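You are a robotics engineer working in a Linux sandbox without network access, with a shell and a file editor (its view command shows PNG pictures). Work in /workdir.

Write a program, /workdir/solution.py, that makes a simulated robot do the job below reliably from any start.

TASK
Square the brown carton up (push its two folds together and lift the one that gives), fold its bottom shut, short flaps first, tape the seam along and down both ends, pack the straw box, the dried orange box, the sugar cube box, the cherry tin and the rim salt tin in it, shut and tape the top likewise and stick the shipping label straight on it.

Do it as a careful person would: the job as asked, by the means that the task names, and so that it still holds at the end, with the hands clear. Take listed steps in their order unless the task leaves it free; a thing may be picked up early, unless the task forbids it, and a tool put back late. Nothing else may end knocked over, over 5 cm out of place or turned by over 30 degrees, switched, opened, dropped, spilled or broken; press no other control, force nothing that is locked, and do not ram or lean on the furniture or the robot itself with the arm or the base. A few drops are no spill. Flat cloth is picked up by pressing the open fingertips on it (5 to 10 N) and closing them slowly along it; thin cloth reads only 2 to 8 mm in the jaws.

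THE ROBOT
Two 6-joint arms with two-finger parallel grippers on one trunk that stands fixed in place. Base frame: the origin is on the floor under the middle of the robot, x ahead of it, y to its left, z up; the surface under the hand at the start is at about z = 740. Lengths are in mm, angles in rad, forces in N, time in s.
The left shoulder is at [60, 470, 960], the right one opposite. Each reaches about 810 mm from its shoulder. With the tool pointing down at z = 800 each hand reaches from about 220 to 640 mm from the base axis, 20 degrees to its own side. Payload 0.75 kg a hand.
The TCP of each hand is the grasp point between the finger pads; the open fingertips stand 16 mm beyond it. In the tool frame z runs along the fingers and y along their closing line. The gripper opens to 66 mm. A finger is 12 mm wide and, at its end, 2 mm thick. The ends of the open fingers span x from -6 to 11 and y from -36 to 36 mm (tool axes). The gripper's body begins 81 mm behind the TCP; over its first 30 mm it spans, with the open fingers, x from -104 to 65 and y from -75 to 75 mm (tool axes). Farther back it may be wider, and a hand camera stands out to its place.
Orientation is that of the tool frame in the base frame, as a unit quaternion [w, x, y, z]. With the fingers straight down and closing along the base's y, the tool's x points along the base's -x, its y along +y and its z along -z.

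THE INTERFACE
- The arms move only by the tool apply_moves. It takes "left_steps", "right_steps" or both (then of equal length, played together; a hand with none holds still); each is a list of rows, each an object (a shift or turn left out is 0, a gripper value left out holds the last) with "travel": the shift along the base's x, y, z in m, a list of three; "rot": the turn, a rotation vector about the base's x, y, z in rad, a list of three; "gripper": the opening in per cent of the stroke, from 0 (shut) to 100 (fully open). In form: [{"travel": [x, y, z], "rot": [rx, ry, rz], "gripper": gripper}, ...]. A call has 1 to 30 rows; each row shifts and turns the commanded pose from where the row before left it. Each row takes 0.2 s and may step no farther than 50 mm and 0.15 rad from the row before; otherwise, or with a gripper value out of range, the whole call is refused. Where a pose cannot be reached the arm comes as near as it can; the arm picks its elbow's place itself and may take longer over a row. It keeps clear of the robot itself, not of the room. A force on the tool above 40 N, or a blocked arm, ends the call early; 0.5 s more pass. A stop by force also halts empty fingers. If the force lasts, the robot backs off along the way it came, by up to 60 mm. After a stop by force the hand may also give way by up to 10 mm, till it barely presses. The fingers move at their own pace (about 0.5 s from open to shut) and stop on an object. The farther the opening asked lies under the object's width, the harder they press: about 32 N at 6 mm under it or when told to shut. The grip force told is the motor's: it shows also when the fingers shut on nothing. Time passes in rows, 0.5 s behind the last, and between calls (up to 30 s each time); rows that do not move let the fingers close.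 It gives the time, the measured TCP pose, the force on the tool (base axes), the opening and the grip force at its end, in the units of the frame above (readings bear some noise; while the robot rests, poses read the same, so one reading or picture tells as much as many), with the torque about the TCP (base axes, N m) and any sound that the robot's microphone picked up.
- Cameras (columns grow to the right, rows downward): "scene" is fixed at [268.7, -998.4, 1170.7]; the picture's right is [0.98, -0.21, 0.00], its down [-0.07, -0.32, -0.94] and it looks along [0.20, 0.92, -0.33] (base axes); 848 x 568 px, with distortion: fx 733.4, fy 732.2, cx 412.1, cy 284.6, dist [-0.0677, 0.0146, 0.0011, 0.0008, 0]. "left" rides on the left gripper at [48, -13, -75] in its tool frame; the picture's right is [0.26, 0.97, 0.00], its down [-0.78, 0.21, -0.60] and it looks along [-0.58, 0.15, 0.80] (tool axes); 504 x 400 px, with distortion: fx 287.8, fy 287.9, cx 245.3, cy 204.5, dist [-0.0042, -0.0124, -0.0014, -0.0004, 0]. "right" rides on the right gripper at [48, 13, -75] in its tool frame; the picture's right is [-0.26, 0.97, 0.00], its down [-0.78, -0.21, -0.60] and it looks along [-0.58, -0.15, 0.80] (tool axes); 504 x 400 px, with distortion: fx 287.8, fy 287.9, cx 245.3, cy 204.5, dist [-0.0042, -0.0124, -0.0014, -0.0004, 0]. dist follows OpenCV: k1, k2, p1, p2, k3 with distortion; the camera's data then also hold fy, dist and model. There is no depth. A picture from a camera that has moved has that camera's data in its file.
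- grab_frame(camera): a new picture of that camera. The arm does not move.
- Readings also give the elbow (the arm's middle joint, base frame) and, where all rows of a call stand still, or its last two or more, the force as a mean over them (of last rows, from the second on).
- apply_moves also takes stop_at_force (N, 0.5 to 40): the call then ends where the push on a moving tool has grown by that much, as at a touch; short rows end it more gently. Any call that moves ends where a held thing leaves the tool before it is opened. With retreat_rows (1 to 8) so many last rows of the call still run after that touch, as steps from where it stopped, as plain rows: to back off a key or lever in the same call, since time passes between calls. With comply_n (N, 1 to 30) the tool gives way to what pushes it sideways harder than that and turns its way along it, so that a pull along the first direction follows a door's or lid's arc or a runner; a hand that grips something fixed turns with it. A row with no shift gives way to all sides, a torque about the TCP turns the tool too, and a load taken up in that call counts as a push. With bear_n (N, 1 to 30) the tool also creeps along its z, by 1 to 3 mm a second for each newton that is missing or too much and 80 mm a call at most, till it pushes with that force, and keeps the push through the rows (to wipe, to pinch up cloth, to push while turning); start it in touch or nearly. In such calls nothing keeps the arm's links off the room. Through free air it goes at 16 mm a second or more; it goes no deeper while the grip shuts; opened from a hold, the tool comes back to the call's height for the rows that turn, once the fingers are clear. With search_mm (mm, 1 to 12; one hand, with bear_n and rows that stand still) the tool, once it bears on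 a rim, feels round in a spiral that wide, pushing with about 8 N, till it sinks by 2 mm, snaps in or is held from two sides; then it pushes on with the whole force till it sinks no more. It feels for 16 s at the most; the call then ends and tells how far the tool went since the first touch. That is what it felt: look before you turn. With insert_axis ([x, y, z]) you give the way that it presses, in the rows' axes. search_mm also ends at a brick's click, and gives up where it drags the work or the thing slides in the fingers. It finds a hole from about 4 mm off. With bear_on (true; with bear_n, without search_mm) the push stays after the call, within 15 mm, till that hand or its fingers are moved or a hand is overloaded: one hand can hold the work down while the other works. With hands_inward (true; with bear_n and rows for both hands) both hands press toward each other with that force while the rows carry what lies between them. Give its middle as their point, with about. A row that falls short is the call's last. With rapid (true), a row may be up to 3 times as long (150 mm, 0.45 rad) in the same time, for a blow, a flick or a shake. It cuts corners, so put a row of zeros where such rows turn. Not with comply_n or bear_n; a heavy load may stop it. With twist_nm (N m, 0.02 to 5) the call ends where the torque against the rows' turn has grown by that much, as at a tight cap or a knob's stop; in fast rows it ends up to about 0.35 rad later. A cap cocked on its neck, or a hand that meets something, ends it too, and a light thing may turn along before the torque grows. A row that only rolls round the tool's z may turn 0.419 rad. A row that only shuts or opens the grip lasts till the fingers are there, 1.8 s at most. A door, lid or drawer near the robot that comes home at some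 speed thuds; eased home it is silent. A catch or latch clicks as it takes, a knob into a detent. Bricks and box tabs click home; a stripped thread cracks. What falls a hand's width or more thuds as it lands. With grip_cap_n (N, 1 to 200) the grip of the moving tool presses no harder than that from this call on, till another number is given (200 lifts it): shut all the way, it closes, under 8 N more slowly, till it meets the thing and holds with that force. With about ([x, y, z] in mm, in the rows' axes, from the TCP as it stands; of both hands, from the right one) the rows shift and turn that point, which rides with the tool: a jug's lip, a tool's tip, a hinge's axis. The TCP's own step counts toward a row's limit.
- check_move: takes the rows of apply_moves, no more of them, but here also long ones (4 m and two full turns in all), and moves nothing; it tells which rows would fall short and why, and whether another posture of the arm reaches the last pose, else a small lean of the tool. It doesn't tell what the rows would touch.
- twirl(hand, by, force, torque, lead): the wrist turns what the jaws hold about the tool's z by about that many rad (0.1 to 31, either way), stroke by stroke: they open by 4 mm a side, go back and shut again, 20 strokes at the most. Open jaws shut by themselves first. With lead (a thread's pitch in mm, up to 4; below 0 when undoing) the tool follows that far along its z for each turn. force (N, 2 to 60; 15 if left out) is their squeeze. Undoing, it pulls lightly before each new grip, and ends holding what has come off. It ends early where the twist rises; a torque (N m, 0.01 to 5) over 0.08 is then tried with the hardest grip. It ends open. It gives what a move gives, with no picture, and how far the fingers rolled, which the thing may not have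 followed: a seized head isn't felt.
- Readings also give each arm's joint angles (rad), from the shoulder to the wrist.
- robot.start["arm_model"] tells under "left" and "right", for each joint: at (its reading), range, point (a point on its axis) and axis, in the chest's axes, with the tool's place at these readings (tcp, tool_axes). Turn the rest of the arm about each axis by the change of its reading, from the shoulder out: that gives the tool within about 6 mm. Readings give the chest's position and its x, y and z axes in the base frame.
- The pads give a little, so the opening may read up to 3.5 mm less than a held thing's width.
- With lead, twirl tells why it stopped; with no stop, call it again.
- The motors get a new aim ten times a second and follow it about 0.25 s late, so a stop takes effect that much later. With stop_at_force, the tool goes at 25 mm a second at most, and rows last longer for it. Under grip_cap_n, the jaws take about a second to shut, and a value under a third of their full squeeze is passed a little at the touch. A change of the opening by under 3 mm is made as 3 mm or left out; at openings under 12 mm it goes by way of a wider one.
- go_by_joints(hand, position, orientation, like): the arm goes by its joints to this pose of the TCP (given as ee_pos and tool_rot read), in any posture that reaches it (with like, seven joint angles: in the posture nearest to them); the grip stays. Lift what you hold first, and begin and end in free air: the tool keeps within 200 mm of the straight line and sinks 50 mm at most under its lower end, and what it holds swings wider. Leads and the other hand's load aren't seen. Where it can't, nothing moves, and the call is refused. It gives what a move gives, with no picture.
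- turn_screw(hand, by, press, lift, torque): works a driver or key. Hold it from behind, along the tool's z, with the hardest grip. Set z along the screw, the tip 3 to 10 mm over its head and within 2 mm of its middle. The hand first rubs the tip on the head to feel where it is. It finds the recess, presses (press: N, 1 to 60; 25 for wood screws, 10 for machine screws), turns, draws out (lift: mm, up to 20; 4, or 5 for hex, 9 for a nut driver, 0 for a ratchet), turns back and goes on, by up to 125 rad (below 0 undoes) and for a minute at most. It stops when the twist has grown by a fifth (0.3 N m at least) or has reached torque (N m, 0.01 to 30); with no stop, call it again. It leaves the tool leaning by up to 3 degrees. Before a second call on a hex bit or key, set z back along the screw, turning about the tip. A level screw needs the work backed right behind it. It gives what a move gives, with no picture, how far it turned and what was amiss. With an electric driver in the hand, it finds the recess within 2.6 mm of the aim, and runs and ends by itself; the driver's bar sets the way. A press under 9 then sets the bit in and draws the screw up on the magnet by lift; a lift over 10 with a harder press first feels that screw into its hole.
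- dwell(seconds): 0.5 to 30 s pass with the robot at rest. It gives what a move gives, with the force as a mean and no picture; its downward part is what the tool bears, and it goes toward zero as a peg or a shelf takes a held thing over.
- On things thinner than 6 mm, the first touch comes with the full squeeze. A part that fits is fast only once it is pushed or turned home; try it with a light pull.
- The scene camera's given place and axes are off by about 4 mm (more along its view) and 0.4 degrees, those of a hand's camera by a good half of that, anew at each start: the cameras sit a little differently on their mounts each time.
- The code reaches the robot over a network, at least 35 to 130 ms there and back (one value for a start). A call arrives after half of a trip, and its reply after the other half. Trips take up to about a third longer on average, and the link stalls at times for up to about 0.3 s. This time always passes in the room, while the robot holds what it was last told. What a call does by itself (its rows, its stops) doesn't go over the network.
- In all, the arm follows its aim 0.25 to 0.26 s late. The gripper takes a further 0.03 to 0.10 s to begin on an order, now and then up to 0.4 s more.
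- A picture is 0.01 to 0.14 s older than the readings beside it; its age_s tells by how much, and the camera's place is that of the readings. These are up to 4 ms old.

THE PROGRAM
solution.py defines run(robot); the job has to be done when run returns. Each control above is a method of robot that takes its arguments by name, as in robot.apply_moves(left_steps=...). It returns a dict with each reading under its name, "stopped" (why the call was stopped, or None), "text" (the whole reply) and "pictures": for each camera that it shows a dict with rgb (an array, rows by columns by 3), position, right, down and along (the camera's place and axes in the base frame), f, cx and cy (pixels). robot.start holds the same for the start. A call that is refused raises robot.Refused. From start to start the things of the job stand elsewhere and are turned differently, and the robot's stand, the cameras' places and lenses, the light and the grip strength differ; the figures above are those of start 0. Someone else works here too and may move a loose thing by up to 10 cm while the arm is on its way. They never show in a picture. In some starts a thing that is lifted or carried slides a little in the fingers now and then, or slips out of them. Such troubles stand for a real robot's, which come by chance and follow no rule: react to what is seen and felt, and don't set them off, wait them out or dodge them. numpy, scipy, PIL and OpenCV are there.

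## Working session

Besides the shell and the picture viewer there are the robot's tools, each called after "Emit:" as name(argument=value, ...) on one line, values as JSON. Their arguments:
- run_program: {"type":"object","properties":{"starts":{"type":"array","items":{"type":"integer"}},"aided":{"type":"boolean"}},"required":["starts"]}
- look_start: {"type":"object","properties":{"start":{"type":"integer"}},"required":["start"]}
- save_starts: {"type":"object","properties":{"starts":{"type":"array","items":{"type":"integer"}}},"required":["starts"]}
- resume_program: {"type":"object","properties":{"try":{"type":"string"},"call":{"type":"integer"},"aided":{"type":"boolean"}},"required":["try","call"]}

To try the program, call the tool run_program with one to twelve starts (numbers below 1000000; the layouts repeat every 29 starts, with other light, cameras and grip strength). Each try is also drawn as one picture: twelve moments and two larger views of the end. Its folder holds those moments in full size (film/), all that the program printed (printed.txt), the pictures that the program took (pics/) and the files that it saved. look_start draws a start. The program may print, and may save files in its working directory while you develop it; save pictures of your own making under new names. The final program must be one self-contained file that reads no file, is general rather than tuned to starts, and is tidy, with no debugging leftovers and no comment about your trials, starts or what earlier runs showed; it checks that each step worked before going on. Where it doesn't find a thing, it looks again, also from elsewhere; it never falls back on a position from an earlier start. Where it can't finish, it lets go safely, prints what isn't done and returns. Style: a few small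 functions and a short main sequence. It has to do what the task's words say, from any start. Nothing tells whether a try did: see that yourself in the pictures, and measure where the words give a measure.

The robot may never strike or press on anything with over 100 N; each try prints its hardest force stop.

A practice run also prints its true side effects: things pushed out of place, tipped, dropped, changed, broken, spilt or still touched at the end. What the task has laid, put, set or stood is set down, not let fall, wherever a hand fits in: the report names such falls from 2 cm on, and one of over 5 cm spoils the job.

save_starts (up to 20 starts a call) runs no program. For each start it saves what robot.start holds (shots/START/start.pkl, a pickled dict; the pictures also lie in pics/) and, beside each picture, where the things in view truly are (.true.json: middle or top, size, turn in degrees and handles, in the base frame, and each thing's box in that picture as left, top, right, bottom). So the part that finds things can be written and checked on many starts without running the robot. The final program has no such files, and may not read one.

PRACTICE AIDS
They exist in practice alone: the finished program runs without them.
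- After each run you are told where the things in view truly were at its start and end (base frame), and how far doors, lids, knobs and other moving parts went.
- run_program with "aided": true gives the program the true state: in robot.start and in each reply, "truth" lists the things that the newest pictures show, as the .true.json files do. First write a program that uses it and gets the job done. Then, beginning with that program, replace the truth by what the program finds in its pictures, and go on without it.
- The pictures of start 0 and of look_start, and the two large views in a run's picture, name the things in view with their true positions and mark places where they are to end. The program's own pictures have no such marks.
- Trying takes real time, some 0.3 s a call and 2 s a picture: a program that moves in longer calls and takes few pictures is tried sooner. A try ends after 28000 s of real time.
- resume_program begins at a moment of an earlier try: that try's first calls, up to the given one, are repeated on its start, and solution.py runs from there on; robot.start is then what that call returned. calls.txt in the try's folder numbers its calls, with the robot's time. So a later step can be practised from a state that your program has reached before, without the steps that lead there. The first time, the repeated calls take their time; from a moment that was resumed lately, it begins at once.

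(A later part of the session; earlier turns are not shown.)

```bash
cd /workdir; ls; wc -l core.py see.py steps.py job.py
```

```text
__pycache__
cal1.py
cal2.py
cal3.py
cal4.py
cal5.py
cal6.py
cal_006_start0.pkl
cal_006_start3.pkl
cols.py
comp.py
core.py
core_085.py
core_090.py
core_091.py
core_093.py
core_old.py
crop.py
dev.py
ex.py
fake.py
ff.py
fing.py
g1.py
g2.py
gun.py
guns.pkl
job.py
job_085.py
job_090.py
job_091.py
job_093.py
l1.py
l2.py
l3.py
l4.py
l5.py
labs.pkl
lay.py
lay2.py
ld.py
ld2.py
lib.py
mont.py
o1.py
p1.py
p2.py
p3.py
p4.py
p5.py
p6.py
pics
pr.sh
runs
s1.py
s2.py
see.py
see_085.py
see_090.py
see_091.py
see_093.py
see_old.py
sheet.py
shots
solution.py
sq2.py
start0
steps.py
steps_085.py
steps_088.py
steps_090.py
steps_091.py
steps_093.py
steps_old.py
t1.py
t10.py
t11.py
t12.py
t13.py
t14.py
t15.py
t16.py
t17.py
t18.py
t19.py
t2.py
t20.py
t21.py
t22.py
t3.py
t4.py
t5.py
t6.py
t7.py
t8.py
t9.py
tp.py
tr.sh
tt.py
v
vis.py
vs.py
whole.py
  693 core.py
  284 see.py
  591 steps.py
  397 job.py
 1965 total
```

```bash
cd /workdir; cat core.py
```

```text
import cv2
import numpy as np
from scipy.ndimage import map_coordinates
from scipy.optimize import least_squares
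from scipy.spatial.transform import Rotation

X, Y, Z = np.eye(3)
TABLE = 740.0


class Failed(Exception):
    """A step that could not be done."""


def persist(tries, step, recover):
    """Do a step; each time that it fails, recover and begin it again."""
    for attempt in range(tries - 1):
        try:
            return step(attempt)
        except Failed as trouble:
            print(f"Trying again, as {trouble}.")
            recover()
    return step(tries - 1)


# ---------------------------------------------------------------- geometry

def vec(*values):
    return np.array(values, float)


def unit(v):
    return np.asarray(v, float) / np.linalg.norm(v)


def rot(vector):
    return cv2.Rodrigues(np.asarray(vector, float))[0]


def turn(axis, degrees):
    return rot(unit(axis) * np.radians(degrees))


def rotvec(matrix):
    return Rotation.from_matrix(matrix).as_rotvec()


def cos(degrees):
    return np.cos(np.radians(degrees))


def sin(degrees):
    return np.sin(np.radians(degrees))


def level(degrees):
    return vec(cos(degrees), sin(degrees), 0)


def bearing(v):
    return np.degrees(np.arctan2(v[1], v[0]))


def pose(position=(0, 0, 0), axes=np.eye(3)):
    m = np.eye(4)
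    m[:3, :3], m[:3, 3] = axes, position
    return m


def inverse(m):
    return pose(-m[:3, :3].T @ m[:3, 3], m[:3, :3].T)


def apply(m, points):
    return np.asarray(points, float) @ m[:3, :3].T + m[:3, 3]


def shifted(m, by):
    return pose(m[:3, 3] + by, m[:3, :3])


def axes_from(z, x=None, y=None):
    """Axes with the given z and with x (or y) as near as may be to the one given."""
    z = unit(z)
    y = unit(np.cross(z, x)) if x is not None else unit(y - z * (z @ y))
    return np.column_stack([np.cross(y, z), y, z])


def between(a, b, t):
    return pose(a[:3, 3] + (b[:3, 3] - a[:3, 3]) * t, rot(rotvec(b[:3, :3] @ a[:3, :3].T) * t) @ a[:3, :3])


def gap(a, b):
    """Distance (mm) and angle (rad) between two poses."""
    return np.linalg.norm(a[:3, 3] - b[:3, 3]), np.linalg.norm(rotvec(b[:3, :3] @ a[:3, :3].T))


# ---------------------------------------------------------------- the arms

UPPER_ARM, FOREARM, HAND, CRANK = 305.94, 300.0, 199.7, 0.1974
LOW = vec(-3.054, -1.815, 0.035, -3.054, -1.833, -3.054)
HIGH = vec(3.054, 1.222, 3.107, 3.054, 2.199, 3.054)
SOFTNESS = vec(0.33, 0.33, 0.25, 0.7, 0.4, 3.0)     # of the joints, in degrees per N m
STROKE = 66.0


class Arm:
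    """Kinematics of one arm, the errors of its readings and what it was last told."""

    def __init__(self, name, side):
        self.name, self.side = name, side
        self.shoulder = vec(60, 470 * side, 960)
        self.camera = pose((48, -13 * side, -75), axes_from((-0.577, 0.154 * side, 0.802), x=(0.257 * side, 0.966, 0)))
        self.offset = np.zeros(6)       # true joint angles less the read ones
        self.mount = np.zeros(6)        # the camera's true place on the hand less the given one
        self.tip = np.zeros(3)          # the fingers' true place on the hand less the given one
        self.bias = np.zeros(6)         # learned part of how far the joints trail everywhere
        self.trim = np.zeros(6)         # and in the present posture
        self.slack = np.zeros(6)        # which way each joint last moved, -1 to 1
        self.load = np.zeros(3)         # the force that the tool is to exert
        self.adrift = False             # whether its command is known only roughly
        self.read = self.q = self.aim = None

    def chain(self, q):
        """Tool pose, and a point on and the direction of each joint's axis."""
        base = rot(-self.side * q[0] * Z)
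        elbow = self.shoulder + base @ rot(Y * (q[1] + CRANK)) @ Z * UPPER_ARM
        fore = base @ rot(Y * (q[1] + q[2]))
        wrist = elbow + fore[:, 2] * FOREARM
        rolled = fore @ rot(-self.side * q[3] * Z)
        tool = rolled @ rot(Y * q[4]) @ rot(-self.side * q[5] * Z)
        points = np.array([self.shoulder, self.shoulder, elbow, wrist, wrist, wrist])
        axes = np.array([-self.side * Z, base[:, 1], base[:, 1],
                         -self.side * fore[:, 2], rolled[:, 1], -self.side * tool[:, 2]])
        return pose(wrist + tool[:, 2] * HAND, tool), points, axes

    def nominal(self, q):
        return self.chain(q)[0]

    def forward(self, q):
        return self.nominal(q) @ pose(self.tip)

    def solutions(self, tool, margin=0.08):
        """The elbow-up joint angles that give this tool pose, within the joints' ranges."""
        w = apply(tool, -self.tip - Z * HAND) - self.shoulder
        d = np.linalg.norm(w)
        if not 120 < d < UPPER_ARM + FOREARM - 3:
            return []
        heading, slope = np.arctan2(w[1], w[0]), np.arctan2(np.hypot(w[0], w[1]), w[2])
        upper = slope - np.arccos((UPPER_ARM ** 2 + d * d - FOREARM ** 2) / (2 * UPPER_ARM * d)) - CRANK
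        fore = slope + np.arccos((FOREARM ** 2 + d * d - UPPER_ARM ** 2) / (2 * FOREARM * d))
        m = (rot(heading * Z) @ rot(fore * Y)).T @ tool[:3, :3]
        found = []
        for s in (1, -1):
            q = vec(-self.side * heading, upper, fore - upper, -self.side * np.arctan2(s * m[1, 2], s * m[0, 2]),
                    s * np.arccos(np.clip(m[2, 2], -1, 1)), -self.side * np.arctan2(s * m[2, 1], -s * m[2, 0]))
            if (q - self.offset > LOW + margin).all() and (q - self.offset < HIGH - margin).all():
                found.append(q)
        return found

    def solve(self, tool, near=None):
        """The joint angles nearest to the given ones, or else those with the wrist bent the usual way."""
        found = self.solutions(tool)
        if not found:
            raise Failed(f"the {self.name} arm cannot reach {np.round(tool[:3, 3])}")
        return found[0] if near is None else min(found, key=lambda q: np.abs(q - near).sum())

    def weight_torques(self, q):
        """Torque (N m) of the arm's own weight about the shoulder and the elbow."""
        tool, (shoulder, _, elbow, wrist, _, _), axes = self.chain(q)
        ahead = np.cross(axes[1], Z) * 9.81e-3
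        hand, fore = wrist + tool[:3, 2] * 75, (elbow + wrist) / 2
        return (ahead @ (0.56 * (elbow - shoulder) + 0.75 * (fore - shoulder) + hand - shoulder),
                ahead @ (0.75 * (fore - elbow) + hand - elbow))

    def true_joints(self, read):
        return read + self.offset + vec(0, np.radians(0.025) * (self.weight_torques(read)[0] - 6), 0, 0, 0, 0)

    def aim_for(self, q, slack):
        """The pose to command so that, after sag, friction and load, the joints truly stand at q."""
        shoulder, elbow = self.weight_torques(q)
        tool, points, axes = self.chain(q)
        wrist = axes @ np.cross(Z, tool[:3, 2])
        sag = vec(0, -0.18 * shoulder, -0.08 * elbow, -0.55 * wrist[3], -0.35 * wrist[4], 0)
        friction = vec(0.2, 0.44 + 0.08 * abs(shoulder), 0.45, 0.17, 0.21, 0.24)
        strain = SOFTNESS * (np.cross(axes, tool[:3, 3] - points) @ self.load) / 1000
        lead = np.radians(sag + friction * slack + strain) + self.bias + self.trim
        return self.nominal(2 * q - self.true_joints(q) + lead)

    @property
    def goal(self):
        """Where the tool is meant to be."""
        return self.forward(self.q)

    @property
    def tool(self):
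        """Where the tool truly is."""
        return self.forward(self.true_joints(self.read))


class Rig:
    """Both arms and the cameras, in true coordinates."""

    def __init__(self, robot):
        self.robot = robot
        self.left, self.right = self.arms = Arm("left", 1), Arm("right", -1)
        self.tones, self.heard = {}, ""
        self.take(robot.start)
        for arm in self.arms:
            self.jump(arm, parked(arm))

    def take(self, reply):
        if "left_ee_pos" in reply:
            self.reply = reply
            for arm in self.arms:
                arm.read = np.delete(reply[arm.name + "_joint angles"], 2).astype(float)
        return reply

    def call(self, control, **arguments):
        reply = getattr(self.robot, control)(**arguments)
        self.heard += "".join(line for line in reply["text"].splitlines() if line.startswith("heard"))
        return self.take(reply)

    def drive(self, arms, control, **arguments):
        """A call that moves these arms, and has to run to its end."""
        try:
            reply = self.call(control, **arguments)
            trouble = reply["stopped"] or "out of reach" in reply["text"] and "out of reach"
        except self.robot.Refused as refusal:
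            trouble = refusal
        if trouble:
            for arm in arms:
                self.resync(arm)
            raise Failed(f"a move was cut short ({trouble})")

    def jump(self, arm, q):
        """Go far by the robot's own planner, which also makes its command known."""
        arm.q, arm.slack, arm.trim = q, np.sign(q - arm.read), np.zeros(6)
        arm.aim, arm.adrift = arm.aim_for(q, arm.slack), False
        self.drive([arm], "go_by_joints", hand=arm.name, position=arm.aim[:3, 3].tolist(), like=np.insert(q, 2, 0).tolist(),
                   orientation=np.roll(Rotation.from_matrix(arm.aim[:3, :3]).as_quat(), 1).tolist())

    def resync(self, arm):
        arm.q, arm.slack, arm.trim, arm.load = arm.true_joints(arm.read), np.zeros(6), np.zeros(6), np.zeros(3)
        arm.aim, arm.adrift = arm.aim_for(arm.q, arm.slack), True

    def width(self, arm):
        return self.reply[arm.name + "_grip_width"]

    def force(self, arm):
        return np.array(self.reply[arm.name + "_force"], float)

    def look(self, arm=None):
        """A new picture from a hand's camera, or from the scene's."""
        name = arm.name if arm else "scene"
        view = View(self.call("grab_frame", camera=name)["pictures"][name], arm)
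        self.tones.setdefault(name, view.balance(self.tones.get(name)))
        return view

    def play(self, tracks, grips=None, loads=None, **options):
        """Run through lists of joint angles, one row each, easing into the loads."""
        count = max(len(track) for track in tracks.values())
        for first in range(0, count, 30):
            steps = {}
            for arm, track in tracks.items():
                rows = steps[arm.name + "_steps"] = []
                for i in range(first, min(first + 30, count)):
                    q = track[min(i, len(track) - 1)]
                    arm.slack = np.clip(arm.slack + (q - arm.q) / 0.004, -1, 1)
                    arm.trim = arm.trim * np.exp(-np.abs(q - arm.q) / 0.1)
                    if loads and arm in loads:
                        arm.load = arm.load + (loads[arm] - arm.load) / (count - i)
                    aim = arm.aim_for(q, arm.slack)
                    distance, angle = gap(arm.aim, aim)
                    aim = between(arm.aim, aim, min(1, 49.5 / max(distance, 1), 0.149 / max(angle, 0.01)))
                    rows.append({"travel": ((aim[:3, 3] - arm.aim[:3, 3]) / 1000).tolist(),
                                 "rot": rotvec(aim[:3, :3] @ arm.aim[:3, :3].T).tolist()})
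                    if grips and arm in grips:
                        rows[-1]["gripper"] = float(np.clip(100 * grips[arm] / STROKE, 0, 100))
                    arm.q, arm.aim = q, aim
            self.drive(tracks, "apply_moves", **steps, **options)

    def move(self, ways, speed=120, grips=None, **options):
        """Move the tools in straight lines through their lists of poses, in step with each other."""
        tracks = {arm: [arm.q] for arm in ways}
        for poses in zip(*ways.values()):
            starts = [arm.forward(tracks[arm][-1]) for arm in ways]
            longest = max(max(d, 330 * a) for d, a in map(gap, starts, poses))
            count = max(1, int(np.ceil(longest / (0.2 * speed))))
            for arm, start, end in zip(ways, starts, poses):
                for i in range(count):
                    tracks[arm].append(arm.solve(between(start, end, (i + 1) / count), tracks[arm][-1]))
        self.play({arm: track[1:] for arm, track in tracks.items()}, grips, **options)

    def go(self, arm, *poses, grip=None, **options):
        self.move({arm: poses}, grips=None if grip is None else {arm: grip}, **options)

    def swing(self, targets, grips=None, speed=190):
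        """Move to the given joint angles through joint space."""
        tracks = {}
        for arm, q in targets.items():
            if arm.adrift or q[4] * arm.q[4] < 0.03:
                self.jump(arm, q)
            fine = [arm.forward(arm.q + (q - arm.q) * t) for t in np.linspace(0, 1, 13)]
            longest = 12 * max(max(d, 330 * a) for d, a in map(gap, fine, fine[1:]))
            count = int(max(longest, 200 * np.abs(q - arm.q).max()) / (0.2 * speed)) + 1
            tracks[arm] = [arm.q + (q - arm.q) * (i + 1) / count for i in range(count)]
        self.play(tracks, grips)

    def grip(self, arm, width, **options):
        self.play({arm: [arm.q]}, {arm: width}, **options)

    def bear(self, loads, rows=4):
        """Where the tools stand, come to exert these forces."""
        self.play({arm: [arm.q] * rows for arm in loads}, loads=loads)

    def settle(self, *arms, within=1.2):
        """In free air, take out what the joints still trail."""
        for _ in range(3):
            late = [arm for arm in arms if gap(arm.tool, arm.goal)[0] > within]
            if not late:
                return
            for arm in late:
                error = arm.q - arm.true_joints(arm.read)
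                off = np.abs(error) > 0.0015
                arm.bias = arm.bias + 0.1 * error
                arm.trim = arm.trim + off * np.where(error * arm.slack > 0, 0.8, 0.4) * error
                arm.slack = np.where(off, np.sign(error), arm.slack)
            self.play({arm: [arm.q] for arm in late})


# ---------------------------------------------------------------- pictures

CARD_WARMTH = 0.35      # log(red / blue) of the carton, above the table's


class View:
    """A picture, with the true place of the camera that took it."""

    def __init__(self, picture, arm=None):
        self.rgb, self.arm = picture["rgb"], arm
        self.matrix = np.array([[picture["f"], 0, picture["cx"]], [0, picture["fy"], picture["cy"]], [0, 0, 1]])
        self.dist = np.array(picture["dist"], float)
        self.pose = pose(picture["position"], axes_from(picture["along"], x=picture["right"]))
        if arm:
            self.read = arm.read
            self.on_hand = inverse(arm.nominal(arm.read)) @ self.pose
            self.place()
        smooth = cv2.GaussianBlur(self.rgb.astype(np.float32), (0, 0), 0.7) + 4
        red, green, blue = np.log(smooth).transpose(2, 0, 1)
        self.warm, self.green, self.bright = red - blue, green - (red + blue) / 2, smooth.max(2)

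    def place(self):
        """Work out a hand camera's true pose from what is known of its arm's errors."""
        arm = self.arm
        self.mounted = pose(self.on_hand[:3, 3] + arm.mount[:3], rot(arm.mount[3:]) @ self.on_hand[:3, :3])
< truncated lines 357-390 >
...ose if camera is None else camera
        c = (np.asarray(points, float) - camera[:3, 3]) @ camera[:3, :3]
        depth = np.maximum(c[..., 2], 5)
        x, y = c[..., 0] / depth, c[..., 1] / depth
        k1, k2, p1, p2, k3 = self.dist
        r2 = np.minimum(x * x + y * y, 1.6)
        scale = 1 + r2 * (k1 + r2 * (k2 + r2 * k3))
        u = x * scale + 2 * p1 * x * y + p2 * (r2 + 2 * x * x)
        v = y * scale + p1 * (r2 + 2 * y * y) + 2 * p2 * x * y
        return np.stack([u, v], -1) * self.matrix[[0, 1], [0, 1]] + self.matrix[:2, 2]

    def sample(self, image, points, outside=0):
        uv = self.project(points)
        return map_coordinates(image, [uv[..., 1], uv[..., 0]], order=1, cval=outside)

    def on_level(self, pixels, z):
        flat = cv2.undistortPoints(np.asarray(pixels, float).reshape(-1, 1, 2), self.matrix, self.dist).reshape(-1, 2)
        rays = np.c_[flat, np.ones(len(flat))] @ self.pose[:3, :3].T
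        return self.pose[:3, 3] + rays * ((z - self.pose[2, 3]) / rays[:, 2:])


# ---------------------------------------------------------------- fitting shapes to pictures

CUBE = np.array([[i, j, k] for i in (-0.5, 0.5) for j in (-0.5, 0.5) for k in (-0.5, 0.5)])


def block(centre, size, axes=np.eye(3)):
    return np.asarray(centre, float) + (CUBE * size) @ axes.T


def drum(centre, diameter, height):
    ring = np.linspace(0, 360, 32, endpoint=False)
    return centre + np.array([(cos(a) * diameter / 2, sin(a) * diameter / 2, z * height) for a in ring for z in (-0.5, 0.5)])


def ramp(image, low, high):
    return np.clip((image - low) / (high - low), 0, 1)


def hulls(view, parts, camera=None):
    """The picture of convex parts: their corners' pixels, the order round each, and the mask of all."""
    pixels = view.project(parts, camera)
    rings = [cv2.convexHull(p.astype(np.float32), returnPoints=False)[:, 0] for p in pixels]
    mask = np.zeros(view.bright.shape, np.uint8)
    for p, ring in zip(pixels, rings):
        cv2.fillConvexPoly(mask, np.round(p[ring] * 8).astype(np.int32), 1, shift=3)
    return pixels, rings, cv2.morphologyEx(mask, cv2.MORPH_CLOSE, np.ones((5, 5), np.uint8))


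def spots(parts, marks):
    """Points on edges, each given as part, corner, next corner and share of the way."""
    part, first, second = marks[:, :3].astype(int).T
    return parts[part, first] * (1 - marks[:, 3:]) + parts[part, second] * marks[:, 3:]


def outline(view, parts, camera=None, spacing=6):
    """Marks along the parts' common outline, with their pixels and outward normals."""
    pixels, rings, mask = hulls(view, parts, camera)
    marks, normals = [(0, 0, 0, 0)], [(0, 0)]
    for part, (p, ring) in enumerate(zip(pixels, rings)):
        for i, j in zip(ring, np.roll(ring, -1)):
            edge = p[j] - p[i]
            length = np.linalg.norm(edge)
            if 0.5 * spacing < length < 2000:
                normal = vec(edge[1], -edge[0]) / length
                count = max(1, int(length / spacing))
                marks += [(part, i, j, (k + 0.5) / count) for k in range(count)]
                normals += [normal * np.sign(normal @ (p[i] - p.mean(0)))] * count
    marks, normals = np.array(marks, float)[1:], np.array(normals, float)[1:]
    at = view.project(spots(parts, marks), camera)
    beyond = at + 2 * normals
    keep = map_coordinates(mask, [beyond[:, 1], beyond[:, 0]], order=0, cval=1) == 0
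    return marks[keep], at[keep], normals[keep]


def find_steps(inside, outside, at, normals, reach):
    """Along each normal, the pixel where 'inside' gives way to 'outside', and whether there is one."""
    along = np.arange(-reach - 3, reach + 3.1, 0.5)
    line = at[:, None] + normals[:, None] * along[None, :, None]
    ins, outs = (map_coordinates(image, [line[..., 1], line[..., 0]], order=1) for image in (inside, outside))
    ins, outs = (np.lib.stride_tricks.sliding_window_view(a, 13, axis=1) for a in (ins, outs))
    score = ins[..., :5].mean(2) * outs[..., 8:].mean(2)
    best = np.argmax(score * (1 - 0.2 * np.abs(along[6:-6]) / reach), 1)
    rows = np.arange(len(at))
    share = ins[rows, best] / (ins[rows, best] + outs[rows, best] + 1e-3)
    return score[rows, best] > 0.5, at + normals * (along[best + 6] + (share.sum(1) - 6.5) / 2)[:, None]


def fit(pictures, build, start, sigma, reaches, spacing=6):
    """Adjust the numbers of a shape, build(numbers), until its outline lies on the pictures' edges.

    Each picture is a view, its images of inside and outside, and which of the parts they show.
    Returns the numbers and the share of the outline's visible marks that found their edge."""
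    numbers = np.array(start, float)
    for reach in reaches:
        parts, matches, seen = build(numbers), [], 0
        for view, (inside, outside), which in pictures:
            marks, at, normals = outline(view, parts[which], spacing=spacing)
            if len(marks):
                found, edge = find_steps(inside, outside, at, normals, reach)
                matches.append((view, which, marks[found], edge[found], normals[found]))
                seen += (map_coordinates(inside + outside, [at[:, 1], at[:, 0]], order=0) > 0.5).sum()

        def misses(x):
            shape = build(x)
            return np.concatenate([((view.project(spots(shape[which], marks)) - edge) * normals).sum(1)
                                   for view, which, marks, edge, normals in matches] + [(x - start) / sigma])

        numbers = least_squares(misses, numbers, loss="soft_l1", f_scale=max(0.5, reach / 8),
                                x_scale=sigma, max_nfev=8).x
    return numbers, (np.abs(misses(numbers)[:-len(numbers)]) < 1.5).sum() / max(seen, 25)


def agreement(view, inside, outside, parts):
    """The share of the parts' visible outline that lies on an edge of the picture; 1 if next to none is visible."""
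    _, at, normals = outline(view, parts)
    found, edge = find_steps(inside, outside, at, normals, 3)
    seen = (map_coordinates(inside + outside, [at[:, 1], at[:, 0]], order=0) > 0.5).sum()
    return (found & (np.linalg.norm(edge - at, axis=1) < 2)).sum() / seen if seen > 30 else 1


def overlap(views, colours, parts):
    """How many more pixels of their own colour than of another these parts cover."""
    return sum((hulls(view, parts)[2] * np.subtract(*colours(view))).sum() for view in views)


def layers(views, colours, which=slice(None)):
    return [(view, colours(view), which) for view in views]


def search(views, parts, colours, headings, allowed=None):
    """The score, and the x, y and heading, at which these parts cover the most of their colour with the least round them."""
    xs, ys, height = np.arange(80, 880, 4.0), np.arange(-740, 720, 4.0), parts[..., 2].mean()
    grid = np.stack([*np.meshgrid(xs, ys, indexing="ij"), np.full((len(xs), len(ys)), TABLE + height)], -1)
    inside, outside = np.sum([[view.sample(image, grid) for image in colours(view)] for view in views], 0)
    evidence = (inside / np.maximum(inside + outside, 1)).astype(np.float32)
    half, best = int(np.abs(parts[..., :2]).max() / 2.8) + 7, (-1, None)
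    for heading in headings:
        mask = np.zeros((2 * half + 1,) * 2, np.uint8)
        for corners in parts @ turn(Z, heading).T:
            cv2.fillConvexPoly(mask, cv2.convexHull(np.round(corners[:, 1::-1] / 4 + half).astype(np.int32)), 1)
        rim = cv2.dilate(mask, cv2.getStructuringElement(cv2.MORPH_ELLIPSE, (13, 13))) - mask
        score = cv2.filter2D(evidence, -1, mask / mask.sum() - rim / rim.sum(), borderType=cv2.BORDER_CONSTANT)
        if allowed:
            score[~allowed(grid[..., :2])] = -1
        i, j = np.unravel_index(score.argmax(), score.shape)
        if score[i, j] > best[0]:
            best = score[i, j], vec(xs[i], ys[j], heading)
    return best


# ---------------------------------------------------------------- the carton's shape

LENGTH, WIDTH, BOARD, FLAP = 240.0, 170.0, 3.6, 86.0
HINGE_HEIGHTS = 51.0, 47.0      # of the long and the short flaps, from the walls' middle


def carton_parts(square, bottom=(0, 0, 0, 0), top=(0, 0, 0, 0)):
    """Walls and flaps round the carton's middle: x along it, y across it, z to its top.

    square is the angle at the folds; the flaps' angles go front, right, back, left, and 90 is shut."""
    across = vec(-cos(square), sin(square), 0) * WIDTH / 2
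    corners = [X * LENGTH / 2 - across, -X * LENGTH / 2 - across, -X * LENGTH / 2 + across, X * LENGTH / 2 + across]
    parts = []
    for i in range(4):
        first, second = corners[i], corners[(i + 1) % 4]
        span, along, height = np.linalg.norm(second - first), unit(second - first), HINGE_HEIGHTS[i % 2]
        inward = vec(along[1], -along[0], 0)
        middle = (first + second - inward * BOARD) / 2
        parts.append(block(middle, (span, BOARD, 2 * height), np.column_stack([along, inward, Z])))
        for end, angle in ((-Z, bottom[i]), (Z, top[i])):
            out, face = end * cos(angle) + inward * sin(angle), inward * cos(angle) - end * sin(angle)
            parts.append(block(middle + end * height + out * FLAP / 2, (span - 4, BOARD, FLAP),
                               np.column_stack([along, face, out])))
    return np.array(parts)


def on_table(x, y, heading, z=0):
    return pose((x, y, TABLE + z), turn(Z, heading))


LYING = np.column_stack([Y, Z, X])      # the carton on its front wall, its top away from the robot
FLAT = apply(pose(Z * (BOARD + WIDTH / 2 * sin(2)), LYING), carton_parts(2))
FINGERTIPS = np.array([[(x, side * (STROKE / 2 + y), z)
                        for z, xs, ys in ((16, (-1.2, 8.6), (0, 1.5)), (-6, (-7, 12.9), (1, 11.7)))
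                        for x in xs for y in ys] for side in (1, -1)])


# ---------------------------------------------------------------- finding the flat carton, and calibrating on it

def fit_fingers(arm, views):
    """Find the camera's place on the hand from where the open fingertips show."""
    for reach in (18, 8, 4, 3):
        matches = []
        for view in views:
            view.place()
            marks, at, normals = outline(view, FINGERTIPS, view.mounted, spacing=4)
            light = ramp(view.bright / np.percentile(view.bright[:150], 70), 0.35, 0.8)
            found, edge = find_steps(1 - light, light, at, normals, reach)
            found &= spots(FINGERTIPS, marks)[:, 2] > -4
            matches.append((view, spots(FINGERTIPS, marks[found]), edge[found], normals[found]))

        def misses(x):
            return np.concatenate([((view.project(points, shifted(view.mounted, x - arm.mount[:3])) - edge) * normals)
                                   .sum(1) for view, points, edge, normals in matches] + [x / 2.5])

        arm.mount[:3] = least_squares(misses, arm.mount[:3], loss="soft_l1", f_scale=0.5).x


def fit_arms(arms, views, place):
    """Find the errors of the arms' readings, and the flat carton's place, from pictures of it."""
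    spread = np.r_[np.radians([1, 0.7, 0.7, 2, 2, 2, 0.25, 0.25, 0.25]), 1.5, 1.5, 1.5]
    sigma, start = np.r_[100, 100, 20, spread, spread], np.r_[place, np.zeros(24)]
    numbers, images = start, [view.cardboard() for view in views]

    def adopt(x):
        for arm, errors in zip(arms, x[3:].reshape(2, -1)):
            arm.offset, arm.mount[3:], arm.tip = np.split(errors, (6, 9))
        for view in views:
            view.place()
        return apply(on_table(*x[:3]), FLAT)

    for reach in (36, 24, 12, 6, 3, 3):
        parts, matches = adopt(numbers), []
        for view, (inside, outside) in zip(views, images):
            marks, at, normals = outline(view, parts, spacing=9)
            found, edge = find_steps(inside, outside, at, normals, reach)
            matches.append((view, marks[found], edge[found], normals[found]))

        def misses(x):
            shape = adopt(x)
            return np.concatenate([((view.project(spots(shape, marks)) - edge) * normals).sum(1)
                                   for view, marks, edge, normals in matches] + [2 * (x - start) / sigma])

        numbers = least_squares(misses, numbers, loss="soft_l1", f_scale=max(0.5, reach / 8),
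                                x_scale=sigma, max_nfev=5).x
    parts = adopt(numbers)
    return numbers[:3], sorted(agreement(view, *image, parts) for view, image in zip(views, images))[2]


DOWN = turn(Y, 180)


def viewpoint(arm, eye, target, down):
    """The tool pose that puts the camera at eye, with target above the picture's middle."""
    axes = axes_from(np.subtract(target, eye), y=np.asarray(down, float)) @ turn(X, -10)
    return pose(eye, axes) @ inverse(arm.camera)


def parked(arm):
    return arm.solve(pose((290, 440 * arm.side, 1100), turn(Z, -20 * arm.side) @ DOWN))


def park(rig, *arms):
    rig.swing({arm: parked(arm) for arm in arms}, {arm: STROKE for arm in arms})


def varied_postures(arm, target, count):
    """Joint angles that show the target to the arm's camera and differ as much as may be."""
    chance, found = np.random.default_rng(0), []
    for _ in range(1500):
        eye = chance.uniform((220, -60, 1040), (480, 430, 1260)) * (1, arm.side, 1)
        tool = viewpoint(arm, eye, target, turn(Z, chance.uniform(-180, 180)) @ X)
        if tool[2, 3] > 980 and tool[0, 3] < 500 and tool[2, 2] < -0.3:
            found += [q for q in arm.solutions(tool, 0.35) if q[4] > 0.35 and abs(q[3]) < 1.5 and abs(q[5]) < 2]
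    found, chosen = np.array(found), [parked(arm)]
    for _ in range(count):
        apart = np.linalg.norm((found[:, None] - np.array(chosen)) * (3, 3, 2, 1, 1, 0.7), axis=2).min(1)
        chosen.append(found[apart.argmax()])
    return sorted(chosen[1:], key=lambda q: q[5])


def overview(rig, arm, across):
    tool = viewpoint(arm, (330, 170 * arm.side + across, 1230), (440, across, TABLE), X)
    rig.swing({arm: arm.solve(tool)})
    view = rig.look(arm)
    park(rig, arm)
    return view


def survey(rig):
    """Find the flat carton and calibrate both arms on it. Returns its pose, and the pictures."""
    views = []
    for across in (0, 150, -150):
        views += [overview(rig, arm, across) for arm in rig.arms]
        score, place = search(views, FLAT, View.cardboard, range(-45, 46, 3))
        if score > 0.5:
            break
    else:
        raise Failed("the flat carton was not found")
    for arm in rig.arms:
        for q in varied_postures(arm, vec(*place[:2], TABLE), 8):
            rig.swing({arm: q})
            views.append(rig.look(arm))
        park(rig, arm)
        fit_fingers(arm, [view for view in views if view.arm is arm])
    views.append(overview(rig, rig.left, across))
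    place, agreed = fit_arms(rig.arms, views, place)
    for arm in rig.arms:
        arm.q = arm.true_joints(arm.q)
    print('survey agreement', round(agreed, 2))
    if agreed < 0.55:
        raise Failed("the pictures of the flat carton do not agree")
    return on_table(*place), views
```

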